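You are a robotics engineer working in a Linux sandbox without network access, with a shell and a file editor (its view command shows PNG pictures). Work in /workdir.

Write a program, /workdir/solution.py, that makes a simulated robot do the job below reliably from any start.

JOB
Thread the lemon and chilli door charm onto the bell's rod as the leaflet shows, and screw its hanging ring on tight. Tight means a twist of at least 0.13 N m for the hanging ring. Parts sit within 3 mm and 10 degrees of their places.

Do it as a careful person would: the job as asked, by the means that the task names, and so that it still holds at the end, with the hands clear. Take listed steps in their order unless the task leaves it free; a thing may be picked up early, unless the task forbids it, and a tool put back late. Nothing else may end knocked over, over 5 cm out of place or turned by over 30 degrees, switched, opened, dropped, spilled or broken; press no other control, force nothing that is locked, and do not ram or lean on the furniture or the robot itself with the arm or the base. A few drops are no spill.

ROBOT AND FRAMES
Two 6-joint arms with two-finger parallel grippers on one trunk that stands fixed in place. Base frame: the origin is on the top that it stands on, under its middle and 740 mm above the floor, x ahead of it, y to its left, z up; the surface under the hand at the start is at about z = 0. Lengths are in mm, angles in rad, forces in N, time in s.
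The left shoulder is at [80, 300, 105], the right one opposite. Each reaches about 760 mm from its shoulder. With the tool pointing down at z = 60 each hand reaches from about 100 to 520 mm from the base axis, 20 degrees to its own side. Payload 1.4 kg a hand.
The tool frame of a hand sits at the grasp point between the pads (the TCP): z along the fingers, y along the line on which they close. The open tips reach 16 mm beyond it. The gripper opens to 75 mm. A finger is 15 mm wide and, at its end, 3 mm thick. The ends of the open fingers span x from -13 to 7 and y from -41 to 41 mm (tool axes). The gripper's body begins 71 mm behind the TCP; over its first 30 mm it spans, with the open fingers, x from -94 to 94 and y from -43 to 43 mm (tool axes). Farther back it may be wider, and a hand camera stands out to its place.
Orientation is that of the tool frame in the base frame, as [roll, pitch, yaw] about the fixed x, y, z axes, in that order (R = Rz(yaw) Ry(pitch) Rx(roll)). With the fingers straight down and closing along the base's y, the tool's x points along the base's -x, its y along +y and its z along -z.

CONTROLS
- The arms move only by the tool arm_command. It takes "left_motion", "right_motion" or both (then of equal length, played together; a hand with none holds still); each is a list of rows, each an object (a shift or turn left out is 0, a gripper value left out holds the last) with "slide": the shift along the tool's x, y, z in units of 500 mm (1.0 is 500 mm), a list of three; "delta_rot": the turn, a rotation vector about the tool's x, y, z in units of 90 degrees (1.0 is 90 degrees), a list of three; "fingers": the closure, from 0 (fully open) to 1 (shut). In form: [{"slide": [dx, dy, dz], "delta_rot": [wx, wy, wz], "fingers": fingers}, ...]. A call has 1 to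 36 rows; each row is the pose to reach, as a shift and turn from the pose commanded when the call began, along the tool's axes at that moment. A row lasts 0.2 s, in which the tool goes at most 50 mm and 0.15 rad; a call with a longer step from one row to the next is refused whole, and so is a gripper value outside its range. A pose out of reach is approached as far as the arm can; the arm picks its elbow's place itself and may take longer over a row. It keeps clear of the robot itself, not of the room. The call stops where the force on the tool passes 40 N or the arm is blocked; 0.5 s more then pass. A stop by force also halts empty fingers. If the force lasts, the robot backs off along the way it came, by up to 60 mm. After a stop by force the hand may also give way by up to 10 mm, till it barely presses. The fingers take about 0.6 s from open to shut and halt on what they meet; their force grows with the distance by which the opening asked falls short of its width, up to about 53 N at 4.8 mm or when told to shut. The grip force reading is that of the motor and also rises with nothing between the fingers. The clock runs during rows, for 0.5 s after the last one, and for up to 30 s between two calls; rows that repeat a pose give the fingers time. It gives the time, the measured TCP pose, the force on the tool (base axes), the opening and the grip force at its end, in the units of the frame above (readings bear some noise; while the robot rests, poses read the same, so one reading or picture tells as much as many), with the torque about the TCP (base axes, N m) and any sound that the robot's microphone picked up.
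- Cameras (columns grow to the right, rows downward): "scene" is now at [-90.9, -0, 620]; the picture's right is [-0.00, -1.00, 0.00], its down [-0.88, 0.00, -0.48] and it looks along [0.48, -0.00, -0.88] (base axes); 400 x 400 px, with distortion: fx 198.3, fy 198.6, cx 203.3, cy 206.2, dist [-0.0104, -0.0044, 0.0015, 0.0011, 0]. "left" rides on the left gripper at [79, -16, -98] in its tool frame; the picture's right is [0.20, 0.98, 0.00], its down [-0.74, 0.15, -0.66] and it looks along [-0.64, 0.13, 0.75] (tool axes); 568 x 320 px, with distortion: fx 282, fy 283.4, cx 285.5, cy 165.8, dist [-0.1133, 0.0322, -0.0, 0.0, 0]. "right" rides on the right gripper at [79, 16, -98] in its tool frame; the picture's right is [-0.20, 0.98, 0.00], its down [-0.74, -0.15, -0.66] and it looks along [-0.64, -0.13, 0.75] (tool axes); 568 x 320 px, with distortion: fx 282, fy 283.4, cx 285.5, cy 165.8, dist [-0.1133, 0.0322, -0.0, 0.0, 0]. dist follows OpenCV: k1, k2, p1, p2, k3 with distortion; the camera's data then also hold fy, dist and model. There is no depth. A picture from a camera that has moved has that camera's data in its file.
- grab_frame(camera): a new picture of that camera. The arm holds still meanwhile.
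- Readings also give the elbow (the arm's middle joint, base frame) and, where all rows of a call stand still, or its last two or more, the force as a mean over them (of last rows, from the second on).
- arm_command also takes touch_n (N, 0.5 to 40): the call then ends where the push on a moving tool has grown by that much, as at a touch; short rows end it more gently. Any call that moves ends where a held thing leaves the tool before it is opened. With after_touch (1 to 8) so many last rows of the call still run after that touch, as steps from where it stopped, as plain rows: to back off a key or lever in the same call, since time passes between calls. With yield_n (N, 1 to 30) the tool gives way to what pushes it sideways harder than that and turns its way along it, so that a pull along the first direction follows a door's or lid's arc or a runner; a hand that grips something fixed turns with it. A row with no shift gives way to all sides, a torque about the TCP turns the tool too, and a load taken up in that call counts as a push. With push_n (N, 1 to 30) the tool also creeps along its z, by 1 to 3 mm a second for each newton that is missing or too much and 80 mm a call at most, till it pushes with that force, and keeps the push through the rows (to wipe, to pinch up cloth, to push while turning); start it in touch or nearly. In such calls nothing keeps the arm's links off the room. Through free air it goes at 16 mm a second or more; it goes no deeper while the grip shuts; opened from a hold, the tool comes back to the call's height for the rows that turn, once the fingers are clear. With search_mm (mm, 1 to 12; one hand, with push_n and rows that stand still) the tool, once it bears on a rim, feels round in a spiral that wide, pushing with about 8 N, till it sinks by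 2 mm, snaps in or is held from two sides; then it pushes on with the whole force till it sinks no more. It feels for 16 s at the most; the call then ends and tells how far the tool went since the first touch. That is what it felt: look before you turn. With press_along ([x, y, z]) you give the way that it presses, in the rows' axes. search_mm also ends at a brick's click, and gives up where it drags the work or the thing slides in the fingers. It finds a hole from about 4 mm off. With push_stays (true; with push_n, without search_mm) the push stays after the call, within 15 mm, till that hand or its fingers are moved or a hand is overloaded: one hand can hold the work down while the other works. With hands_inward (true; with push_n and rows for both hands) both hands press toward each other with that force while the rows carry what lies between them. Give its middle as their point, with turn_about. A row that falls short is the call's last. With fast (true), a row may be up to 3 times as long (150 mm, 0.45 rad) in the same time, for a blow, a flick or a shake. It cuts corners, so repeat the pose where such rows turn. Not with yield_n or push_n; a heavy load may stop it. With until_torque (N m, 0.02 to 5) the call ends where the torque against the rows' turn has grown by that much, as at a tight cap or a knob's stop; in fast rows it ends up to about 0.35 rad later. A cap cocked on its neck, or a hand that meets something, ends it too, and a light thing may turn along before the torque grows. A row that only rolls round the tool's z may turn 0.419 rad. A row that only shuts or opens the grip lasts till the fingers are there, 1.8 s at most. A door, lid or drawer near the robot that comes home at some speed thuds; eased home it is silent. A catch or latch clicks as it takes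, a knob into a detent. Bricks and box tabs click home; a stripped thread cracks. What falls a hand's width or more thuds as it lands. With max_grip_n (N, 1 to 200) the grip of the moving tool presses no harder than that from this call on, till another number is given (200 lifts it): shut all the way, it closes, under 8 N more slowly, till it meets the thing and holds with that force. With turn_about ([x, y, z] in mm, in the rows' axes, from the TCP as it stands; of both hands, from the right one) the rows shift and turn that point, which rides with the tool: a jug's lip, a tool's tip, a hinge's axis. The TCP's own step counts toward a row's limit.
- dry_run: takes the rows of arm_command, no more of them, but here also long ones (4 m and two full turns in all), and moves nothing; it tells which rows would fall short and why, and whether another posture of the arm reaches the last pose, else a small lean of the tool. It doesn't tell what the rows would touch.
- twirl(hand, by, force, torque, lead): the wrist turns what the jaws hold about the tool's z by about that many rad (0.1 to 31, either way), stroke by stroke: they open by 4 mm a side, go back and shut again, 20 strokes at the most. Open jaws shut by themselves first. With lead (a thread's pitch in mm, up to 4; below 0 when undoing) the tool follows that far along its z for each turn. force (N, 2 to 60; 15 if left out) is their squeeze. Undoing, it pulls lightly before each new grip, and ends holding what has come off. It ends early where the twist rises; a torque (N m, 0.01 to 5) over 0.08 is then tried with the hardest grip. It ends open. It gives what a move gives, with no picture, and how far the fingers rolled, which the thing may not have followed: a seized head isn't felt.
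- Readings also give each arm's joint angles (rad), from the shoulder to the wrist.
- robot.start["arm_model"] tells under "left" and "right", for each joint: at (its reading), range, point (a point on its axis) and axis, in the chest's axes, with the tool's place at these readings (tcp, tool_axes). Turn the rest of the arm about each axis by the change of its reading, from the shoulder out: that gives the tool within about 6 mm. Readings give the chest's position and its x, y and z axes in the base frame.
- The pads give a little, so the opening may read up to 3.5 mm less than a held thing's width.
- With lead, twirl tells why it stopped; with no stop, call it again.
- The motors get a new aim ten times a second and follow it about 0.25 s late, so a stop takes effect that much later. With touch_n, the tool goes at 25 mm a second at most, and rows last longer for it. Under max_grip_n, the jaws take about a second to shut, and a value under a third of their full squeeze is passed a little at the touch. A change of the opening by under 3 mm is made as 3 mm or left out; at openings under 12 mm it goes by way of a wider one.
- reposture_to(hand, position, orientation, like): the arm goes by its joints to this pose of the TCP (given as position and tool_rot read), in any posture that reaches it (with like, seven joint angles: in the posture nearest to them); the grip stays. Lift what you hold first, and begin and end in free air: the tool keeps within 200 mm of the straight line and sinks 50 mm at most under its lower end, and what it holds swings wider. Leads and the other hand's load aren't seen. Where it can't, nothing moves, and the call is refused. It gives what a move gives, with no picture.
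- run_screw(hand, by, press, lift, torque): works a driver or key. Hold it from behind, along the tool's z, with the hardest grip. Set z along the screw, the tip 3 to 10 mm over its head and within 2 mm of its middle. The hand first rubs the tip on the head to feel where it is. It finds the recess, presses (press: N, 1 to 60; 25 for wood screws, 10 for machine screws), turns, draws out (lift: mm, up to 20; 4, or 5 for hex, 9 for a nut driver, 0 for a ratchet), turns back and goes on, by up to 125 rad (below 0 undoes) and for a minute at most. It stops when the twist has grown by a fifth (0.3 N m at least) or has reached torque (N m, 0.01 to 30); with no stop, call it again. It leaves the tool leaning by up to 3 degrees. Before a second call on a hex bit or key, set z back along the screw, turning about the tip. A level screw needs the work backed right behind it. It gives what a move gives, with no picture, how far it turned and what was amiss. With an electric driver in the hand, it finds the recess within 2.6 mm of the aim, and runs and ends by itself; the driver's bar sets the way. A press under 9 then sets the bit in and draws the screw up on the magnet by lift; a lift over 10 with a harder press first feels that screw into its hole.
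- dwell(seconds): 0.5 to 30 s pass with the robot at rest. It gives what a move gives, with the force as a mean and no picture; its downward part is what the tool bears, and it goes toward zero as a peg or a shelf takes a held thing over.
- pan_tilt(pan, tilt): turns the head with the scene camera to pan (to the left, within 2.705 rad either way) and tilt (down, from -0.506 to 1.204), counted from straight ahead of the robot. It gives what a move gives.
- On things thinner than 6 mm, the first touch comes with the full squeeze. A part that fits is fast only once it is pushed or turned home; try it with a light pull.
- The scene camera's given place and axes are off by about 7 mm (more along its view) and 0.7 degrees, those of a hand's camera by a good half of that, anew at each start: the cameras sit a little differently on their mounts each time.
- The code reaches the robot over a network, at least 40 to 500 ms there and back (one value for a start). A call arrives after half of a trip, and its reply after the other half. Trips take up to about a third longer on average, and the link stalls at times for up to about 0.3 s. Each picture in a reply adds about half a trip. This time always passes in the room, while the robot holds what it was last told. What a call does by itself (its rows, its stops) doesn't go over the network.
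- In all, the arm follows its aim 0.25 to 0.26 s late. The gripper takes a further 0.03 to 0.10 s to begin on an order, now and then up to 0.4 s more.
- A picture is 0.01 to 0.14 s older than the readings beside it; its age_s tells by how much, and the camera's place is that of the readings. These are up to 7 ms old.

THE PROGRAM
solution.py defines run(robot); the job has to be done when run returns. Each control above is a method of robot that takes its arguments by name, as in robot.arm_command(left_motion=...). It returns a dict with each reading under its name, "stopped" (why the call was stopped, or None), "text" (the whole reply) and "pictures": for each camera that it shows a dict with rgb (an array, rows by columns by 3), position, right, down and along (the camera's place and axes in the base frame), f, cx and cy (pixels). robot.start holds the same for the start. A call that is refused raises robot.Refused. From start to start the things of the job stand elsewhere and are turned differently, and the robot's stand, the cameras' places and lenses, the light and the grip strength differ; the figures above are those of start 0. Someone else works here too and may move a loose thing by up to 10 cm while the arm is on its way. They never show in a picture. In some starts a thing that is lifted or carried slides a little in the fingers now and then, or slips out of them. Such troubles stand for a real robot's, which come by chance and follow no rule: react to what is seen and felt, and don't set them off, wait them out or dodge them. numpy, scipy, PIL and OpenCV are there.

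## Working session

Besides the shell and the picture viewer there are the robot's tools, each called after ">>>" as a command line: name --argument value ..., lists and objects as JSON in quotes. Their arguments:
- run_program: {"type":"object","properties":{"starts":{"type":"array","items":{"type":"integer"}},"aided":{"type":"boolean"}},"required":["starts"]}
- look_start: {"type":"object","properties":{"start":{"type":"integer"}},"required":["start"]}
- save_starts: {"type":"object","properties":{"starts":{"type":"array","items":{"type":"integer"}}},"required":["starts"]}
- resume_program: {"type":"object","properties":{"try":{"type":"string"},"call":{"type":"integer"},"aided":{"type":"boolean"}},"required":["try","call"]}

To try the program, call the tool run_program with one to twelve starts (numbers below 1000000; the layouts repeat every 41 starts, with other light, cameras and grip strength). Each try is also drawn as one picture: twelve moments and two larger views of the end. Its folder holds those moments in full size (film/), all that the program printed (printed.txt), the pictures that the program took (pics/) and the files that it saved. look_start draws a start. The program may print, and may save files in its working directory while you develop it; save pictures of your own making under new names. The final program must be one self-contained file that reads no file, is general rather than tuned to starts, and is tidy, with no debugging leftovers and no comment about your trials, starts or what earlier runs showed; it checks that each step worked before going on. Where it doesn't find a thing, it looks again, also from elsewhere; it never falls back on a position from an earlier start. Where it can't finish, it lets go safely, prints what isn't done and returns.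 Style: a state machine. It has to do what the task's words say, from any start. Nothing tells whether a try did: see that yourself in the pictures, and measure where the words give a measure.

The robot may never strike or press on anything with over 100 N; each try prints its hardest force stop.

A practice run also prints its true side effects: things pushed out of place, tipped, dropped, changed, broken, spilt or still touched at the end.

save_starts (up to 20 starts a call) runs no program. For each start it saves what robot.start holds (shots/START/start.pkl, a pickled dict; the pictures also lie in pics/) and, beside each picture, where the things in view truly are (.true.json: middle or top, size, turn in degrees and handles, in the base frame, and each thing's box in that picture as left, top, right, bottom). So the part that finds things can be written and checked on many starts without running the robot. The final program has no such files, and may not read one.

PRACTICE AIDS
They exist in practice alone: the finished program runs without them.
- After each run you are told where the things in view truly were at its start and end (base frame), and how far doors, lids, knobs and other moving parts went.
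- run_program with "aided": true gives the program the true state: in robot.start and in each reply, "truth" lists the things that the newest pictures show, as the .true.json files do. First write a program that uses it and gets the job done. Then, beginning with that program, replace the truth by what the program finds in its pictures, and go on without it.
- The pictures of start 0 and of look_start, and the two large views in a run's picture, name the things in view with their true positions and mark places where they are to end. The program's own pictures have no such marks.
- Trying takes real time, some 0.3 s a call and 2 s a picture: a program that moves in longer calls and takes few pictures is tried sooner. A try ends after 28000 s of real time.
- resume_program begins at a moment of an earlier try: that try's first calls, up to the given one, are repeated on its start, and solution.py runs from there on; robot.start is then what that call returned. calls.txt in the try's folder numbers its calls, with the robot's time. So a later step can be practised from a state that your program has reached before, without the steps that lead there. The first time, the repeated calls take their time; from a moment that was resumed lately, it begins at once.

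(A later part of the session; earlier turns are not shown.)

```bash
cd /workdir; cat src/75_parts.py src/80_plan.py
```

```text
# ------------------------------------------------------------------------------ the small parts

def clutter(view, room):
    """A mask of what looks like a part and is none: leaflet, bell, threaded parts and robot."""
    width, height = LEAFLET_SIZE + 8
    card = mapped(room.leaflet @ LEAFLET_CARD, box([-width / 2, 0, 0], [width / 2, 1, height]))
    bell = [mapped(room.block, lathe((31, 20), (31, 30), (20, 58), (8, BELL_TOP + 3))),
            mapped(room.rod, lathe((5, BELL_TOP), (5, ROD_TOP + 3)))]
    feet = [box([-42, -106, 0], [42, 106, 22]) + arm.point[0] * [1, 1, 0] for arm in room.arms]
    balls = [balls_along([-15, 0, 0], [-15, 0, 400], 58, 12)]
    balls += [part.balls() + [0, 0, 0, 3] for part in room.threaded]
    for arm in room.arms:
        limbs = arm_balls(arm, arm.q[None])[0]
        own = norm(place(arm.tool() @ arm.lens) - place(view.pose)) < 1
        balls += [limbs[:8] if own else limbs + [0, 0, 0, 6],
                  balls_along(arm.point[0] * [1, 1, 0.3], arm.point[1], 60, 3)]
    return view.cover([card] + bell + feet, 1) | view.cover_balls(np.vstack(balls))


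def well_seen(view, points):
    """Whether points on the table lie near enough and are seen steeply enough."""
    sight = place(view.pose) - points
    return on_table(points) & (norm(sight) < 400) & (unit(sight)[..., 2] > 0.5)


def patch_depth(view, kind, free):
    """How many pixels each pixel lies inside (or outside) the patches of a kind's colour."""
    mask = grown(grown(((kind.shapes[0].colour(view.image) > 0.4) & free).astype(np.uint8), 1), -1)
    contours, tree = cv2.findContours(mask, cv2.RETR_CCOMP, cv2.CHAIN_APPROX_SIMPLE)
    for contour, links in zip(contours, tree[0] if contours else []):
        if links[3] >= 0 and (kind is not RING or cv2.contourArea(contour) < 25):
            cv2.fillPoly(mask, [contour], 1)
    inside, outside = (cv2.distanceTransform(m, cv2.DIST_L2, 5) for m in (mask, 1 - mask))
    return np.where(mask, inside - 0.5, 0.5 - np.minimum(outside, 99))


def core_match(view, depth, kind, poses):
    """How well the patches fit round a kind's core in each pose: 1 at best."""
    middles = mapped(poses, kind.core[:, :3])
    inside = view.pick(depth, view.pixels(middles)) / view.scale(middles)
    return 1 - np.mean(np.minimum(np.abs(inside - kind.core[:, 3]) / (kind.core[:, 3] + 2), 2), -1)


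def dark_spot(view, kind, middle):
    """The direction from a round part's middle to the darkest spot on it."""
    ways = unit(np.random.default_rng(0).normal(size=(3000, 3)))
    ways = ways[ways @ unit(place(view.pose) - middle) > 0.55]
    level, scale = np.log(view.image[..., 1] + 0.05), view.scale(middle)
    level = cv2.GaussianBlur(level, (0, 0), 1.5 * scale)
    dip = cv2.morphologyEx(level, cv2.MORPH_BLACKHAT, np.ones((2 * int(4.5 * scale) + 1,) * 2))
    return ways[np.argmax(view.pick(dip, view.pixels(middle + 0.92 * kind.half * ways)))]


def guesses_at(view, depth, kind, point, floor, rng):
    """A few likely poses of a part whose fattest place is seen near a point."""
    rests = rot(Z, np.arange(24) * 15 * DEG)[:, None] @ axes(kind.rests)
    heights = floor + place(kind.rests)[:, 2]
    sight = point - place(view.pose)
    poses = pose(rests, point + sight * ((heights - point[2]) / sight[2])[:, None])
    if kind.round:
        spotted = pose(swing(Z, dark_spot(view, kind, point)), point)
        return [poses[0, 0], spotted, *poses[:12:3, 2], *poses[::6, 1]]
    guesses = []
    for options in poses.transpose(1, 0, 2, 3):
        for size in (1, 1, 0.5, 0.3):
            best = options[np.argsort(-core_match(view, depth, kind, options))[:8]]
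            steps = rng.normal(0, size, (50, 8, 6)) * [5, 5, 0, 3 * DEG, 3 * DEG, 8 * DEG]
            options = np.concatenate([best, nudged(best, steps).reshape(-1, 4, 4)])
        guesses.append(options[np.argmax(core_match(view, depth, kind, options))])
    return [T for T in guesses if core_match(view, depth, kind, T) > 0.45]


def best_fit(kind, guesses, views, shift=(4, 4, 2.5)):
    """The part that fits best from any of the guesses; its score is its outline's support."""
    tilt = (15 if kind.round or kind is RING else 3) * DEG
    bodies = [Body(kind.shapes + kind.mouths, T, (*shift, tilt, tilt, 15 * DEG)) for T in guesses]
    for body in bodies:
        fit([body], views, (6, 5, 3, 2, 2))
    body = max(bodies, key=lambda body: body.support + body.closeness)
    return Part(kind, body.pose, body.support)


def spot_parts(view, room, rng):
    """All loose parts that a picture shows nearly whole."""
    free, parts = view.hidden == 0, []
    for kind in KINDS:
        depth, fat = patch_depth(view, kind, free), kind.core[0, 3]
        rows, columns = np.nonzero((depth > 1.5) & (depth >= cv2.dilate(depth, np.ones((9, 9)))))
        for k in np.argsort(-depth[rows, columns]):
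            pixel = np.array([columns[k], rows[k]])
            floor = room.floor(view.on_level(pixel, fat + 5)[0])
            point = view.on_level(pixel, floor + fat)[0]
            thickness = depth[rows[k], columns[k]] / view.scale(point)
            if not (view.pick(free, pixel) and 0.6 < thickness / fat < 1.45
                    and well_seen(view, point)):
                continue
            guesses = guesses_at(view, depth, kind, point, floor, rng)
            if not guesses:
                continue
            part = best_fit(kind, guesses, [view])
            if part.score > 0.55 and view.shows(view.pixels(part.balls()[:, :3])).mean() > 0.8:
                parts.append(part)
                free &= view.silhouette(kind.shapes, part.pose, 2) == 0
    return parts


def colour_shows(view, part):
    """Whether a picture has a part's colour where the part is taken to lie."""
    reach = part.kind.core[0, 3] / 2 if part.kind.round else 1.5
    points = mapped(part.pose, part.kind.core[:, :3])[:, None] + hoop(0 * Z, Z, reach, 6)
    return part.kind.shapes[0].colour(view.pick(view.image, view.pixels(points))).mean() > 0.3


def find_on_rod(views, room, kind, heights, yaws):
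    """The part that fits best on the rod at about one of the heights and yaws."""
    height, yaw = grid(heights, yaws)
    poses = room.on_rod(height, yaw)
    overlap, bodies = np.zeros(len(poses)), []
    for view in views:
        like = np.where(view.hidden, 0, np.sign(kind.shapes[0].colour(view.image) - 0.4))
        overlap += [like[view.cover_balls(balls) > 0].sum()
                    for balls in moved_balls(poses, kind.balls * [1, 1, 1, 0.75])]
    while len(bodies) < 4 and overlap.max() > -np.inf:
        k = np.argmax(overlap)
        alike = (np.abs(height - height[k]) < 5) & (np.abs(wrap(yaw - yaw[k])) < 14 * DEG)
        overlap[alike] = -np.inf
        bodies.append(Body(kind.shapes, poses[k], (1.5, 1.5, 3, DEG, DEG, 10 * DEG)))
        fit(bodies[-1:], views, (round(6 * views[0].scale(place(poses[k]))), 6, 4, 3, 2))
    body = max(bodies, key=lambda body: body.support + body.closeness)
    return Part(kind, body.pose, body.support)


def levelled(part):
    """A part's pose, set straight if it lies nearly as it would on a flat top."""
    up = part.pose[2, :3]
    rests = part.kind.rests[:1] @ look_alikes(part.kind, 1)
    best = rests[np.argmax(rests[:, 2, :3] @ up), 2, :3]
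    if angle_between(best, up) > (9 if part.kind.round else 4) * DEG:
        return part.pose
    return part.pose @ pose(swing(best, up))


class Scout:
    """Keeps track of the loose parts with the hands' cameras."""

    def __init__(self, rig):
        self.rig, self.room = rig, rig.room

    def view_of(self, target, distances, tilts, merit, first=None):
        """A picture of a point; merit rates the lines of sight.  None if no hand can take one.

        Unless an arm to try first is given, that is the one on the point's side.
        """
        first = first or self.room.arms[int(target[1] < 20)]
        for arm in (first, self.room.other(first)):
            self.rig.park(self.room.other(arm))
            q = self.rig.viewpoints(arm, target, distances, tilts, (12, 20), 15, 1000)
            sight = unit(target - place(arm.tool(q) @ arm.lens))
            q = self.rig.first_free(arm, q, merit(sight) - 0.15 * norm(q - arm.q))
            if q is not None:
                self.rig.travel(arm, q)
                return self.rig.look(arm)
        return None

    def peer(self, target, distances, tilts, merit=lambda sight: -2 * sight[:, 2]):
        """Look at a point on the table; returns the picture and the loose parts in it."""
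        view = self.view_of(target, distances, tilts, merit)
        return view, self.take_stock(view) if view else []

    def inspect_rod(self, step, arm):
        """Measure a step's part on the rod; None if it shows from no side."""
        room, sights = self.room, []
        heights = np.arange(step.seat, ROD_TOP + 4, 4)
        yaws = [0.0] if step.kind.round else np.arange(45) * 8 * DEG
        along = room.on_rod(step.seat, step.yaw or 0)[:3, 0]

        def merit(sight):
            value = -4 * np.abs(sight[:, 2] + 0.5)
            if sights:
                value += 2 * np.minimum(angle_between(sight[:, None], np.array(sights)).min(1), 0.8)
            return value - (step.yaw is not None) * np.abs(sight @ along)

        for _ in range(3):
            target = mapped(room.rod, step.seat * Z)
            view = self.view_of(target, (175, 230), (10, 50), merit, arm)
            if view is None:
                break
            sights.append(unit(target - place(view.pose)))
            part = find_on_rod([view], room, step.kind, heights, yaws)
            if part.score > 0.45:
                return part
        return None

    def take_stock(self, view):
        """Bring the list of loose parts up to date with a picture; returns the parts seen."""
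        room = self.room
        view.hidden = view.hidden | clutter(view, room)
        found = spot_parts(view, room, self.rig.rng)

        def in_view(points):
            return well_seen(view, points) & view.shows(view.pixels(points), 1)

        def outdated(part):
            if any(new.kind is part.kind and norm(place(new.pose) - place(part.pose)) < 16
                   for new in found):
                return True
            return in_view(part.balls()[:, :3]).all() and not colour_shows(view, part)

        room.loose = [part for part in room.loose if not outdated(part)] + found
        room.seen |= in_view(TABLE_SPOTS[:, None] + hoop(8 * Z, Z, 35, 6)).all(axis=1)
        return found

    def search(self, kind, near):
        """Look over the table, outward from a point, till a part of that kind is known."""
        room = self.room
        left = room.gap(np.c_[TABLE_SPOTS + 40 * Z, 0 * TABLE_SPOTS[:, 0]][:, None]) > 5
        for _ in range(24):
            known = [part for part in room.loose if part.kind is kind]
            if known:
                return known
            if not (left & ~room.seen).any():
                break
            spot = np.argmin(np.where(left & ~room.seen, norm(TABLE_SPOTS - near), np.inf))
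            left[spot] = False
            self.peer(TABLE_SPOTS[spot], (270, 340), (-10, 25))
        room.seen[:] = False
        raise Setback(f"no {kind.name} is in sight")

    def inspect(self, part):
        """Measure a part in close pictures from different sides; returns it as measured."""
        kind, views, guesses, sights = part.kind, [], [], []

        def merit(sight):
            value = -1.0 * sight[:, 2]
            if sights:
                value += 2 * np.minimum(angle_between(sight[:, None], np.array(sights)).min(1), 0.8)
            if kind.round:
                value += 2 * ramp(np.abs(sight @ part.pose[:3, 2]), 0.4, 0.7)
            return value

        for _ in range(4):
            middle = part.balls()[:, :3].mean(axis=0)
            view, found = self.peer(middle, (190, 240), (-10, 32), merit)
            if view is None:
                break
            sights.append(unit(middle - place(view.pose)))
            same = [new for new in found
                    if new.kind is kind and norm(place(new.pose) - place(part.pose)) < 25]
            if same:
                part = same[0]
                views.append(view)
                guesses.append(part.pose)
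            elif part not in self.room.loose:
                break
            if same and len(views) >= 2:
                joint = best_fit(kind, guesses, views[-3:])
                if joint.score > 0.7:
                    part.pose, part.score = levelled(joint), joint.score
                    return part
        self.room.forget(part)
        raise Setback(f"the {kind.name} could not be measured")
# ------------------------------------------------------------------------------ planning grasps

# Ways to hold a part: the tool's pose in the part's frame, the part's width there, and a cost.
Grips = namedtuple("Grips", "tool width cost")
# A free way to a place on the table: the tool's poses from above down to it, and the opening.
Reach = namedtuple("Reach", "arm frame way width opening")
# A free way down the rod: the part's pose over its top, and how far it can be lowered from there.
Descent = namedtuple("Descent", "merit top depth")

PAD = np.array([0.5, 0, 10.0])        # the spot of the fingertips that meets a small part
HOVER = 62.0                          # how high over a part the hand starts down to it
TIP_GAP = 8.0                         # how high over the rod's tip a part is lined up
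MOST_FALL = 58.0                      # how far a part may slide down the rod by itself
LEEWAY = 0.035                        # how far plans keep from the joints' limits
LET_GO = 12.0                         # how much wider than a threaded part the fingers open


def grips_for(kind):
    def across(point, spin, tilts, width, cost=0.0, pad=PAD, lean=0.0):
        R = rot(Y, lean * DEG) @ tool_axes(spin * DEG, np.arange(*tilts, 5) * DEG)
        return [(T, width, cost) for T in pose(R, point - turned(R, pad))]

    if kind is RING:
        rows = [row for lean in (0, -20, 20, -40, 40)
                for row in across(EYE_MIDDLE, 90, (35, 150), 29.8, abs(lean) / 25, lean=lean)]
        rows += [row for off in (-24, -12, 12, 24)
                 for row in across(EYE_MIDDLE, 90 + off, (35, 115),
                                   5.6 + 24.2 * np.cos(off * DEG), abs(off) / 12)]
        rows += [row for spin in (50, 70, 90, 110, 130)
                 for row in across(0 * Z, spin, (85, 150), 14.9, 1 + abs(spin - 90) / 40)]
    elif kind is LEMON:
        rows = across(0 * Z, 90, (-80, 101), 45.0, pad=np.array([-2.0, 0, 4]))
    elif kind is BEAD:
        rows = across(0 * Z, 90, (-80, 101), 23.0)
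    else:
        rows = [row for spin in (0, 180) for tilts in ((-25, 50), (155, 230))
                for row in across(0.35 * Y, spin, tilts, 16.6)]
    return Grips(*map(np.array, zip(*rows)))


def ease(arm, q, least=LEEWAY):
    """A merit from 0 down for keeping off the joints' limits; hopeless where too near."""
    leeway = arm.leeway(q)
    stretch = ramp(norm(place(arm.reading(q)) - arm.point[1]), 420, 650)
    return np.where(leeway > least, -2 * ramp(leeway, 0.25, LEEWAY) ** 2 - stretch, -np.inf)


def best_first(merit, most):
    """The indices of the most promising entries of an array, the best first."""
    order = np.argsort(-merit, axis=None)[:most]
    return [np.unravel_index(k, merit.shape) for k in order if np.isfinite(merit.flat[k])]


class Planner:
    """Finds ways to bring one step's part onto the rod.  The idle arm is taken to be parked."""

    def __init__(self, room, step):
        self.room, self.step, self.kind = room, step, step.kind
        self.grips = grips_for(step.kind)
        self.onward = {arm: np.array([self.descent(arm, tool, width).merit for tool, width
                                      in zip(self.grips.tool, self.grips.width)])
                       for arm in room.arms}

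    def gap(self, arm, tools, width, part=None, carried=None):
        """The room to spare round the arm; carried is the part's pose in the tool frame."""
        return self.room.spare(arm, arm.solve(tools), width, [part],
                               None if carried is None else moved_balls(carried, self.kind.balls))

    def descent(self, arm, grip, width, leeway=LEEWAY):
        """The best way down the rod with a grip."""
        step = self.step
        spins = np.arange(24) * 15 * DEG if step.yaw is None else np.array([step.yaw])
        top = ROD_TOP + TIP_GAP + self.kind.half
        full = top - step.seat
        depths = np.linspace(0, full, int(full / 12) + 2)
        tops = self.room.on_rod(top, spins)
        tools = shifted((tops @ grip)[:, None], -depths[:, None] * Z)
        q = arm.solve(tools)
        along = np.minimum.accumulate(ease(arm, q, leeway), axis=1) - 1.2 * np.abs(q[:, :1, 5])
        needed = np.argmax(full - depths <= (0 if self.kind is RING else MOST_FALL))
        best = Descent(-np.inf, None, 0.0)
        for (k,) in best_first(along[:, needed], 3):
            free = np.isfinite(along[k]) & (self.gap(arm, tools[k], width + LET_GO) > 0)
            last = np.argmin(np.r_[free, False]) - 1
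            merit = along[k, last] - (full - depths[last]) / 30
            if last >= needed and merit > best.merit:
                best = Descent(merit, tops[k], depths[last])
        return best

    def regrip(self, part):
        """A way to take a threaded part again and bring it to its seat, or nearer; else None."""
        turn = 0 if self.kind.round else wrap(self.step.yaw - self.room.yaw_of(part.pose))
        yaws = self.room.yaw_of(part.pose) + np.arange(24 if self.kind.round else 1) * 15 * DEG
        top = ROD_TOP + TIP_GAP + self.kind.half
        for share in (1, 0.5, 0.25):
            heights = [top, part.pose[2, 3], self.step.seat, top]
            turns = share * turn * np.array([0, 0, 1, 1])
            frames = np.array([self.room.on_rod(heights, yaw + turns) for yaw in yaws])
            tools = frames[:, None] @ self.grips.tool[:, None]
            merit = np.array([ease(arm, arm.solve(tools)).min(axis=-1) for arm in self.room.arms])
            for a, f, g in best_first(merit, 30):
                arm, way, width = self.room.arms[a], tools[f, g], self.grips.width[g]
                path = np.concatenate([straight_line(A, B, 12, 0.15) for A, B in zip(way, way[1:])])
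                if self.gap(arm, path, width + LET_GO, part).min() > 0:
                    return Reach(arm, frames[f, 1], way, width, width + LET_GO)
        return None

    def way_down(self, arm, part, frame, tool, width):
        """A free way to the part as it would lie at frame; None if there is none."""
        own = moved_balls(frame, self.kind.balls)
        for lift, spare in itertools.product(np.arange(5), (16, 10, 6)):
            goal, opening = shifted(tool, lift * Z), min(width + spare, FULL_OPENING)
            if all(self.gap(arm, goal[None], w, part)[0] > 0 for w in (width, opening + 3)):
                break
        else:
            return None
        fingers = moved_balls(goal, hand_balls(arm.side, width + 3))
        if ball_gap(fingers[None], own)[0] < -0.3:
            return None
        near = shifted(goal, 16 * Z)
        for turn in (0, 15 * DEG, 30 * DEG):
            R = axes(goal) @ rot(-Y, -turn)
            above = pose(R, place(near) - R[:, 2] * (HOVER - 16) / max(-R[2, 2], 0.7))
            path = np.concatenate([straight_line(goal, near, 8.1, 1),
                                   straight_line(near, above, 15, 0.15)])
            if (arm.leeway(arm.solve(path)).min() > 0.03
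                    and self.gap(arm, path, opening + 3, part).min() > 0
                    and self.gap(arm, path[1:], width, part, inverse(goal) @ frame).min() > 0):
                return Reach(arm, frame, [above, near, goal], width, opening)
        return None

    def low_merit(self, arm, tools):
        """A merit for tool poses at the table, as far as the arm alone decides."""
        lowest = mapped(tools, FINGER_BALLS[:, :3])[..., 2].min(axis=-1) - place(tools)[..., 2]
        steep = (tools[..., 2, 2] < -0.6) & (np.abs(tools[..., 2, 1]) < 0.6) & (lowest > -17)
        merit = np.full(tools.shape[:-2], -np.inf)
        merit[steep] = ease(arm, arm.solve(tools[steep])) - 3 * np.abs(tools[steep][:, 2, 1])
        return merit - 2 * ramp(tools[..., 2, 2], -0.9, -0.7)

    def picks(self, part, bonus, most):
        """Free ways to a part with their merits, the best first."""
        T = part.pose
        if self.kind.round:
            T = pose(rot(Z, heading(T[:3, 2]) + np.pi / 2) @ rot(X, angle_between(Z, T[:3, 2])),
                     place(T))
        frames = T @ look_alikes(self.kind, 24)
        tools = frames[:, None] @ self.grips.tool
        merit = np.array([self.low_merit(arm, tools) + bonus[arm] - self.grips.cost
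                          for arm in self.room.arms])
        found = []
        for a, f, g in best_first(merit, 400):
            arm, width = self.room.arms[a], self.grips.width[g]
            reach = self.way_down(arm, part, frames[f], tools[f, g], width)
            if reach:
                shortfall = (place(reach.way[-1]) - place(tools[f, g]))[2] / 4
                narrow = (16 - reach.opening + reach.width) / 8
                found.append((merit[a, f, g] - shortfall - narrow, reach))
                if len(found) == most:
                    break
        return sorted(found, key=lambda pick: -pick[0])

    def pick_for_rod(self, part):
        """The best way to take a part so that it can go straight onto the rod, with its merit."""
        return (self.picks(part, self.onward, 8) + [(-np.inf, None)])[0]

    def rest_places(self, part):
        """Poses on the open table from which a part may go to the rod: frames and merits."""
        spots = self.room.open_spots(part, 62 if self.kind in (GREEN, RED) else 48)
        rests = self.kind.rests[[0, 2] if self.kind is LEMON else [0]]
        turns = pose(rot(Z, np.arange(24) * 15 * DEG))[:, None] @ rests
        poses = shifted(turns.reshape(-1, 4, 4)[None], spots[:, None]).reshape(-1, 4, 4)
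        frames = poses[:, None] @ look_alikes(self.kind, 2)
        ways = [(arm, g, onward[g]) for arm, onward in self.onward.items()
                for g in np.flatnonzero(np.isfinite(onward) & (self.grips.cost == 0))]
        merit = np.array([self.low_merit(arm, frames @ self.grips.tool[g]) + onward
                          for arm, g, onward in ways]).reshape(len(ways), *frames.shape[:2])
        checked = {}

        def leads_on(k):
            if k not in checked:
                checked[k] = any(self.way_down(ways[w][0], part, frames[k, f],
                                               frames[k, f] @ self.grips.tool[ways[w][1]],
                                               self.grips.width[ways[w][1]])
                                 for w, f in best_first(merit[:, k], 1))
            return checked[k]

        return frames, merit.max(axis=(0, 2), initial=-np.inf), leads_on

    def set_down(self, arm, part, grip, width, places):
        """The best way to lay the held part down in one of the places, with its merit."""
        frames, onward, leads_on = places
        merit, hopeful = np.full(frames.shape[:2], -np.inf), np.isfinite(onward)
        way = norm(place(frames[hopeful]) - place(part.pose))
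        merit[hopeful] = (self.low_merit(arm, frames[hopeful] @ grip) + onward[hopeful, None]
                          - way / 800)
        for k in best_first(merit, 40):
            reach = leads_on(k[0]) and self.way_down(arm, part, frames[k], frames[k] @ grip, width)
            if reach:
                return merit[k], reach
        return -np.inf, None

    def pick_for_table(self, part):
        """The best way to take a part so that it can be laid down better, with its merit."""
        places, best = self.rest_places(part), (-np.inf, None)
        for merit, reach in self.picks(part, {arm: 0 for arm in self.room.arms}, 40):
            grip = inverse(reach.frame) @ reach.way[-1]
            merit += self.set_down(reach.arm, part, grip, reach.width, places)[0]
            if merit > best[0]:
                best = merit, reach
        return best
```

```bash
cd /workdir; cat src/85_hands.py src/90_job.py
```

```text
# ------------------------------------------------------------------------------ handling parts

IN_HAND = (2.5, 0.4, 2.5, 2.5 * DEG, 7 * DEG, 2.5 * DEG)      # spread of a grasp, in tool axes
LOW_SHAKE = np.array([1.0, 1.0, 0.3])


class Hands:
    """Picks parts up, lays them down and threads them."""

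    def __init__(self, rig, scout):
        self.rig, self.scout, self.room = rig, scout, rig.room

    def go_down(self, arm, above, near, goal):
        """Lower the tool to a goal close over the table."""
        arm.way_out = [near, above]
        if not self.rig.glide(arm, near, goal, mm=8, shake=LOW_SHAKE):
            raise Setback(f"the {arm.name} hand was stopped on its way down")
        miss = place(goal) - place(arm.tool())
        if norm(miss) > 0.9:
            self.rig.glide(arm, shifted(self.rig.aimed_at(arm), np.clip(miss, -2, 2)),
                           shake=0.6 * LOW_SHAKE)

    def pick(self, part, reach):
        rig, arm, kind = self.rig, reach.arm, part.kind
        rig.park(self.room.other(arm))
        rig.travel(arm, arm.solve(reach.way[0]))
        rig.set_opening(arm, reach.opening)
        view = rig.look(arm).pin()
        body = Body(kind.shapes + kind.mouths, reach.frame, (3, 3, 1, 0.005, 0.005, 2 * DEG))
        fit([body], [view], (8, 6, 4, 3, 2))
        shift = body.pose @ inverse(reach.frame)
        if body.support < 0.55 or norm(place(body.pose) - place(reach.frame)) > 7:
            self.room.forget(part)
            self.scout.take_stock(view)
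            raise Setback(f"the {kind.name} is not where it lay")
        above, near, goal = shift @ reach.way
        self.go_down(arm, above, near, goal)
        rig.grip(arm)
        if not -5 < arm.width - reach.width < 2:
            rig.set_opening(arm, reach.opening)
            self.room.forget(part)
            raise Setback(f"the fingers did not close on the {kind.name}")
        miss = (place(goal) - place(arm.tool())) @ axes(goal)
        arm.grasp = shifted(inverse(goal) @ body.pose, miss * [1, 0, 1])
        arm.load, arm.held_width = part, arm.width
        self.room.loose.remove(part)
        rig.withdraw(arm)
        self.check_load(arm)

    def check_load(self, arm):
        if arm.width < arm.held_width - 4:
            raise Setback(f"the {arm.load.kind.name} slipped out of the fingers")

    def held_body(self, arm, slide=np.zeros(6)):
        """The held part; the hand's shadow may turn any of it nearly black."""
        kind = arm.load.kind
        shapes = [Shape(lambda rgb, lit=shape.colour: np.maximum(lit(rgb), shade(rgb)),
                        [shape.corners[piece] for piece in shape.pieces]) for shape in kind.shapes]
        spread = np.array(IN_HAND) * ([1, 1, 1, 0.3, 0.12, 0.3] if kind is LEMON else 1)
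        return Body(shapes, arm.tool() @ nudged(arm.grasp, slide), spread, axes(arm.tool()))

    def measure_grasp(self, arm):
        """See in the hand's own camera how the part sits in the fingers."""
        self.check_load(arm)
        view, bodies = self.rig.look(arm).pin(), []
        for x, z, pitch in [(0, 0, 0), *itertools.product((-5, 5), (-4, 5), (-0.3, 0, 0.3))]:
            bodies.append(self.held_body(arm, np.array([x, 0, z, 0, pitch, 0])))
            fit(bodies[-1:], [view], (10, 7, 5, 3, 2))
            if bodies[-1].support > 0.75:
                break
        body = max(bodies, key=lambda body: body.support)
        if body.support > 0.5:
            arm.grasp = inverse(arm.tool()) @ body.pose
        return body.support

    def lay_down(self, reach):
        rig, arm, part = self.rig, reach.arm, reach.arm.load
        rig.travel(arm, arm.solve(reach.way[0]))
        self.measure_grasp(arm)
        above, near, goal = reach.way
        lowest = min(np.min(balls[:, 2] - balls[:, 3]) for balls in (
            moved_balls(goal @ arm.grasp, part.kind.balls),
            moved_balls(goal, hand_balls(arm.side, arm.width))))
        goal = shifted(goal, (0.7 - lowest) * Z)
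        self.go_down(arm, above, near, goal)
        self.check_load(arm)
        part.pose, arm.load = arm.tool() @ arm.grasp, None
        self.room.loose.append(part)
        rig.set_opening(arm, reach.opening)
        rig.withdraw(arm)

    def post_watcher(self, arm, tools):
        """Put the other hand's camera where it sees the rod's top across the own camera's view."""
        rig, watcher = self.rig, self.room.other(arm)
        tip = mapped(self.room.rod, ROD_TOP * Z)
        rig.set_opening(watcher, FULL_OPENING)
        q = rig.viewpoints(watcher, tip, (175, 250), (35, 70), (10, 18), 22, 4000)
        sight = tip - place(watcher.tool(q) @ watcher.lens)
        own = heading(tip - place(tools[0] @ arm.lens))
        merit = (np.abs(np.sin(heading(sight) - own)) - norm(sight) / 400
                 - 1.5 * np.abs(unit(sight)[:, 2] + 0.12))
        busy = arm_balls(arm, arm.solve(tools)).reshape(-1, 4)
        post = rig.first_free(watcher, q, merit, busy)
        if post is None:
            raise Setback("there is no place from which to watch the rod")
        rig.travel(watcher, post)

    def sight_on_rod(self, arm, doubt):
        """Fit the held part and the rod in both hands' pictures, relative to the holding hand.

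        The doubt is the spread of the rod's known place.
        """
        self.check_load(arm)
        room, watcher = self.room, self.room.other(arm)
        own, side = self.rig.look(arm).pin(), self.rig.look(watcher)
        side.spread, hidden = np.repeat([2, 0.4 * DEG], 3), side.hidden
        hand = [mapped(arm.tool(), piece) for piece in hand_pieces(arm.width)]
        part = self.held_body(arm)
        step = STEPS[len(room.threaded)]
        rod = Body(rod_shapes(min(step.seat - step.kind.half + 8, ROD_TOP - 9)), room.rod,
                   (doubt, doubt, doubt, 0.03 * DEG, 0.03 * DEG, 1e-4))
        for margin, reaches in ((6, (9, 7, 5, 4)), (2, (3, 2, 2))):
            side.hidden = hidden | side.cover(hand, margin)
            side.pose = fit([part, rod], [own, side], reaches)[1]
        self.debug = own, side, part, rod
        if part.support < 0.45 or rod.support < 0.4:
            raise Setback(f"the {arm.load.kind.name} and the rod don't show as expected")
        arm.grasp, room.rod = inverse(arm.tool()) @ part.pose, rod.pose
        return part.pose

    def over_rod(self, arm, top):
        """The tool's pose that holds the part upright over the rod, turned as in top."""
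        spot = mapped(self.room.rod, (ROD_TOP + TIP_GAP + arm.load.kind.half) * Z)
        return pose(axes(top), spot) @ inverse(arm.grasp)

    def line_up(self, arm, descent):
        """Bring the part's hole right over the rod's tip."""
        rig, kind = self.rig, arm.load.kind
        tool = self.over_rod(arm, descent.top)
        aside = -24 * descent.top[:3, 1] if kind in (GREEN, RED) else 4 * Z
        rig.travel(arm, arm.solve(shifted(tool, aside)))
        self.measure_grasp(arm)
        self.post_watcher(arm, shifted(tool, np.linspace(0, -descent.depth, 3)[:, None] * Z))
        self.sight_on_rod(arm, 2.5)
        for _ in range(5):
            wanted = self.over_rod(arm, descent.top)
            rig.glide(arm, nudged(rig.aimed_at(arm), step_between(arm.tool(), wanted)), mm=8,
                      shake=0.9)
            held = self.sight_on_rod(arm, 0.6)
            miss = mapped(held, -kind.half * Z) - mapped(self.room.rod, ROD_TOP * Z)
            upright = angle_between(held[:3, 2], Z) < 2.5 * DEG
            if upright and norm(miss[:2]) < (0.6 if kind is RING else 1.1):
                return
        if norm(miss[:2]) > 1.3:
            raise Setback(f"the {kind.name} could not be lined up with the rod")

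    def lower(self, arm, goal, wiggles=2):
        """Slide the held part down the rod.  Returns whether the hand got down to the goal."""
        for shake in [0.0] + wiggles * [np.array([1.8, 1.8, 0])]:
            if not self.rig.glide(arm, goal, mm=4, shake=shake):
                return False
            if arm.tool()[2, 3] < goal[2, 3] + 4:
                return True
        return False

    def thread(self, arm, descent):
        """Lower the lined-up part down the rod, and let go of it."""
        rig, part, top = self.rig, arm.load, self.rig.aimed_at(arm)
        arm.way_out = [top]
        to_seat = (top @ arm.grasp)[2, 3] - STEPS[len(self.room.threaded)].seat
        depth = min(descent.depth, to_seat - 1)
        if not self.lower(arm, shifted(top, -min(depth, TIP_GAP + 8) * Z)):
            raise Setback(f"the {part.kind.name} did not go over the rod's tip")
        if depth > TIP_GAP + 8:
            self.lower(arm, shifted(top, -depth * Z))
        rig.set_opening(arm, arm.held_width + LET_GO + 1)
        self.hand_over_to_rod(arm)
        rig.withdraw(arm)

    def hand_over_to_rod(self, arm):
        """Note that the part which was held should now sit on the rod."""
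        part, arm.load = arm.load, None
        yaw = self.room.yaw_of(arm.tool() @ arm.grasp)
        part.pose = self.room.on_rod(STEPS[len(self.room.threaded)].seat, yaw)
        self.room.threaded.append(part)

    def adjust(self, reach):
        """Take a threaded part again, and turn it or push it down."""
        rig, arm = self.rig, reach.arm
        above, taken, brought, away = reach.way
        rig.park(self.room.other(arm))
        rig.set_opening(arm, reach.opening)
        rig.travel(arm, arm.solve(above))
        arm.way_out = [above]
        if not self.lower(arm, taken, 0):
            raise Setback(f"the {arm.name} hand was stopped on its way down")
        rig.grip(arm)
        try:
            self.lower(arm, brought)
            arm.way_out = [away]
        finally:
            rig.set_opening(arm, reach.opening)
        rig.withdraw(arm)

    def put_away(self, arm):
        """Let go of what is in the fingers close over an open spot of the table."""
        part, rig = arm.load, self.rig
        rig.park(self.room.other(arm))
        spots = self.room.open_spots(part, 70, unseen=True)
        R = tool_axes(heading(spots - arm.point[0]), 10 * DEG)
        balls = moved_balls(pose(tool_axes(0, 10 * DEG)) @ arm.grasp, part.kind.balls)
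        goals = pose(R, spots + max(np.max(balls[:, 3] - balls[:, 2]) + 2, 19) * Z)
        above = arm.solve(shifted(goals, (SAFE_HEIGHT + 20) * Z))
        q = rig.first_free(arm, above, ease(arm, above) - norm(spots - place(arm.tool())) / 400)
        if q is None:
            raise Setback(f"there is no room to put the {part.kind.name} down")
        rig.travel(arm, q)
        arm.way_out = [arm.tool(q)]
        rig.glide(arm, shifted(arm.tool(q), -(SAFE_HEIGHT + 20) * Z), mm=8)
        part.pose, arm.load = arm.tool() @ arm.grasp, None
        rig.set_opening(arm, FULL_OPENING)
        self.room.forget(part)
        rig.withdraw(arm)
# ------------------------------------------------------------------------------ the job

class State(enum.Enum):
    SURVEY = enum.auto()              # find the big things from the head
    CALIBRATE = enum.auto()           # find the arms' errors by looking at the block
    FIND = enum.auto()                # find and measure the next part, and plan its way
    PICK = enum.auto()
    LAY_DOWN = enum.auto()            # put it where it can be taken better
    LINE_UP = enum.auto()
    THREAD = enum.auto()
    CHECK = enum.auto()               # see how it sits on the rod
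    ADJUST = enum.auto()
    RUN_DOWN = enum.auto()            # screw the ring down till it is seated
    TIGHTEN = enum.auto()
    SQUARE_UP = enum.auto()           # turn the charm on till it faces as it did
    RECOVER = enum.auto()
    GIVE_UP = enum.auto()
    CLEAR = enum.auto()               # take the hands away
    DONE = enum.auto()


class Job:
    """The state machine.  Each state is a method that returns the next state."""

    HEAD_POSES = [(0, 1.07), (0.25, 1.0), (-0.25, 1.0), (0, 0.85)]
    MOST_SETBACKS, MOST_STROKES = 10, 30

    def __init__(self, robot):
        self.rig = Rig(robot)
        self.room, self.scout = self.rig.room, Scout(self.rig)
        self.hands = Hands(self.rig, self.scout)
        self.count = 0                # steps whose part has been seen in its place
        self.setbacks = 0             # since the last progress
        self.adjustments = 0          # of the present part
        self.failed = None            # the state that met the last setback
        self.last_seen = None         # where the present part was laid down or lost
        self.planner = self.part = self.reach = self.descent = self.screwing = None
        self.facing = None            # the top chilli's yaw before the ring was turned
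        self.tight = False
        self.remarks = []

    def run(self):
        state = State.SURVEY
        while state is not State.DONE:
            try:
                state = getattr(self, state.name.lower())()
            except Setback as setback:
                print(f"{state.name}: {setback}")
                self.setbacks += 1
                if state is not State.RECOVER:
                    self.failed = state
                state = State.RECOVER if self.setbacks <= self.MOST_SETBACKS else State.GIVE_UP

    @property
    def step(self):
        return STEPS[self.count]

    def survey(self):
        rig, room = self.rig, self.room
        if self.setbacks:
            rig.turn_head(*self.HEAD_POSES[self.setbacks % len(self.HEAD_POSES)])
        find_furniture(rig.look_from_head(), room, rig.rng)
        for arm in room.arms:
            rig.park(arm)
        find_furniture(rig.look_from_head(), room, rig.rng)
        if (room.board is None or room.tray is None) and self.setbacks < 3:
            raise Setback("the board or the tray is not in sight")
        return State.CALIBRATE

    def calibrate(self):
        rig, room, sightings = self.rig, self.room, []
        for arm in room.arms:
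            rig.park(room.other(arm))
            sightings += filter(None, [sight_fingers(rig, arm)])
            visited, wanted = [], len(sightings) + 6
            while len(sightings) < wanted:
                q = block_viewpoint(rig, arm, visited)
                if q is None or len(visited) == 10:
                    raise Setback(f"the {arm.name} hand's camera does not find the block")
                visited.append(q)
                rig.travel(arm, q)
                sightings += filter(None, [sight_block(rig, arm)])
                if len(sightings) > wanted - 6:
                    misfits = calibrate(room, sightings)
        if np.median(misfits) > 8:
            raise Setback("the sightings of the block do not agree")
        views = [s.view for s in sightings if s.q is not None]
        for s in sightings:
            if s.q is not None:
                s.view.pose, s.view.spread = s.arm.tool(s.q) @ s.arm.lens, View.SPREAD
        refine_furniture(views, room, rig.rng)
        self.setbacks = 0
        return State.FIND

    def find(self):
        room, kind = self.room, self.step.kind
        if self.planner is None or self.planner.step is not self.step:
            self.planner = Planner(room, self.step)
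        planner = self.planner
        home = room.tray if kind in (GREEN, RED) else room.board
        near = place(room.block if home is None else home)
        parts = self.scout.search(kind, near if self.last_seen is None else self.last_seen)
        parts.sort(key=lambda part: -planner.pick_for_rod(part)[0])
        for part in parts:
            self.part = self.scout.inspect(part)
            self.reach = planner.pick_for_rod(self.part)[1] or planner.pick_for_table(self.part)[1]
            if self.reach:
                return State.PICK
        raise Setback(f"no {kind.name} can be taken as it lies")

    def pick(self):
        self.hands.pick(self.part, self.reach)
        self.hands.measure_grasp(self.reach.arm)
        return State.LINE_UP

    def lay_down(self):
        arm, part, planner = self.reach.arm, self.part, self.planner
        _, reach = planner.set_down(arm, part, inverse(arm.grasp), self.reach.width,
                                    planner.rest_places(part))
        self.rig.park(self.room.other(arm))
        if reach:
            self.hands.lay_down(reach)
        else:
            self.hands.put_away(arm)
        self.last_seen = place(part.pose)
        self.setbacks += 1
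        return State.FIND if self.setbacks <= self.MOST_SETBACKS else State.GIVE_UP

    def line_up(self):
        arm = self.reach.arm
        self.descent = self.planner.descent(arm, inverse(arm.grasp), self.reach.width, 0.01)
        if self.descent.top is None:
            return State.LAY_DOWN
        self.hands.line_up(arm, self.descent)
        return State.THREAD

    def thread(self):
        self.hands.thread(self.reach.arm, self.descent)
        if self.screwing:
            self.screwing.run = 0.0
        return State.CHECK

    def check(self):
        room, step = self.room, self.step
        seen = self.scout.inspect_rod(step, self.reach.arm)
        if seen is None:
            room.threaded.pop()
            room.seen[:], self.last_seen = False, place(room.rod)
            raise Setback(f"the {step.kind.name} is not on the rod")
        self.part = room.threaded[-1] = seen
        high = seen.pose[2, 3] - step.seat
        askew = 0 if step.yaw is None else abs(wrap(room.yaw_of(seen.pose) - step.yaw))
        if high > 4 or askew > 5 * DEG:
            if self.adjustments < 4:
                return State.ADJUST
            self.remarks.append(f"the {step.kind.name} of step {self.count + 1} sits {high:.0f} mm "
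                                f"high and {askew / DEG:.0f} degrees askew")
        self.count += 1
        self.adjustments, self.last_seen = 0, None
        if self.screwing is None:
            self.setbacks = 0
        return State.FIND if self.count < len(STEPS) else State.RUN_DOWN

    def adjust(self):
        self.adjustments += 1
        reach = self.planner.regrip(self.part)
        if reach is None:
            raise Setback(f"the {self.part.kind.name} can't be reached on the rod")
        self.hands.adjust(reach)
        return State.CHECK

    def run_down(self):
        screwing = self.screwing = self.screwing or Screwing(self.rig)
        screwing.sight()
        if self.facing is None:
            self.facing = self.room.yaw_of(screwing.chilli.pose)
        for _ in range(self.MOST_STROKES):
            twist, turn = screwing.stroke(-np.pi)
            if turn > -12 * DEG:
                screwing.idle_twist.append(twist)
            elif screwing.run > 4 * np.pi or screwing.gap_below() < 1.5:
                return State.TIGHTEN
            else:
                for _ in range(4):
                    screwing.stroke(np.pi)
                raise Setback("the ring bound before it was down")
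        raise Setback("the ring does not run down its thread")

    def tighten(self):
        screwing = self.screwing
        for push in (15, 18, 20):
            for _ in range(3):
                if not screwing.lies_for_tightening():
                    screwing.stroke(-np.pi, 0.5)
            twist, turn = screwing.stroke(-np.pi, push)
            twist -= np.median(screwing.idle_twist or [0.12])
            if turn < -15 * DEG and twist > 1.3 * TIGHT_NM:
                self.tight = True
                return State.SQUARE_UP
        raise Setback(f"the ring took a twist of only {twist:.2f} N m")

    def square_up(self):
        screwing = self.screwing
        if not screwing.arm.way_out:
            screwing.sight()
        for strokes in range(10):
            turn = wrap(self.facing + RING_DRAG - self.room.yaw_of(screwing.chilli.pose))
            if abs(turn) < (2 + strokes / 4) * DEG:
                return State.CLEAR
            screwing.stroke(turn - 2 * np.pi * (turn > 20 * DEG), 0.5)
        raise Setback("the charm does not turn to face as it did")

    def recover(self):
        """Get the hands out of close quarters, and go on from what is in them and on the rod."""
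        rig, room = self.rig, self.room
        if self.failed in (State.SURVEY, State.CALIBRATE):
            return State.SURVEY
        for arm in room.arms:
            if arm.load and arm.width < 2:
                self.note_loss(arm)
            rig.withdraw(arm)
        for arm in room.arms:
            if arm.load and arm.width > arm.held_width - 4 and self.setbacks % 3:
                self.hands.measure_grasp(arm)
                return State.LINE_UP
            if arm.load:
                self.hands.put_away(arm)
                self.last_seen = place(self.part.pose)
        if self.tight:
            return State.SQUARE_UP
        self.count = min(self.count, len(STEPS) - 1)
        return State.CHECK if len(room.threaded) > self.count else State.FIND

    def note_loss(self, arm):
        """A part that slipped out lies anywhere below, or on the rod if it was lost over it."""
        self.last_seen = place(arm.tool() @ arm.grasp) * [1, 1, 0]
        self.room.seen[:] = False
        if norm(self.last_seen - place(self.room.rod)) < 12:
            self.rig.set_opening(arm, arm.held_width + LET_GO + 1)
            self.hands.hand_over_to_rod(arm)
        arm.load = None

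    def give_up(self):
        for arm in self.room.arms:
            if arm.load:
                with contextlib.suppress(Setback):
                    self.hands.put_away(arm)
        self.remarks += [f"step {number}, the {step.kind.name}, is not on the rod"
                         for number, step in enumerate(STEPS, 1) if number > self.count]
        self.remarks.append("the charm is turned askew" if self.tight else "the ring is not tight")
        return State.CLEAR

    def clear(self):
        for arm in self.room.arms if self.room.block is not None else []:
            try:
                self.rig.park(arm)
            except Setback as setback:
                self.remarks.append(f"a hand may not be clear: {setback}")
        for remark in self.remarks:
            print("Not done:", remark)
        if not self.remarks:
            print("The charm is threaded and its ring is tight.")
        return State.DONE


def run(robot):
    Job(robot).run()
```

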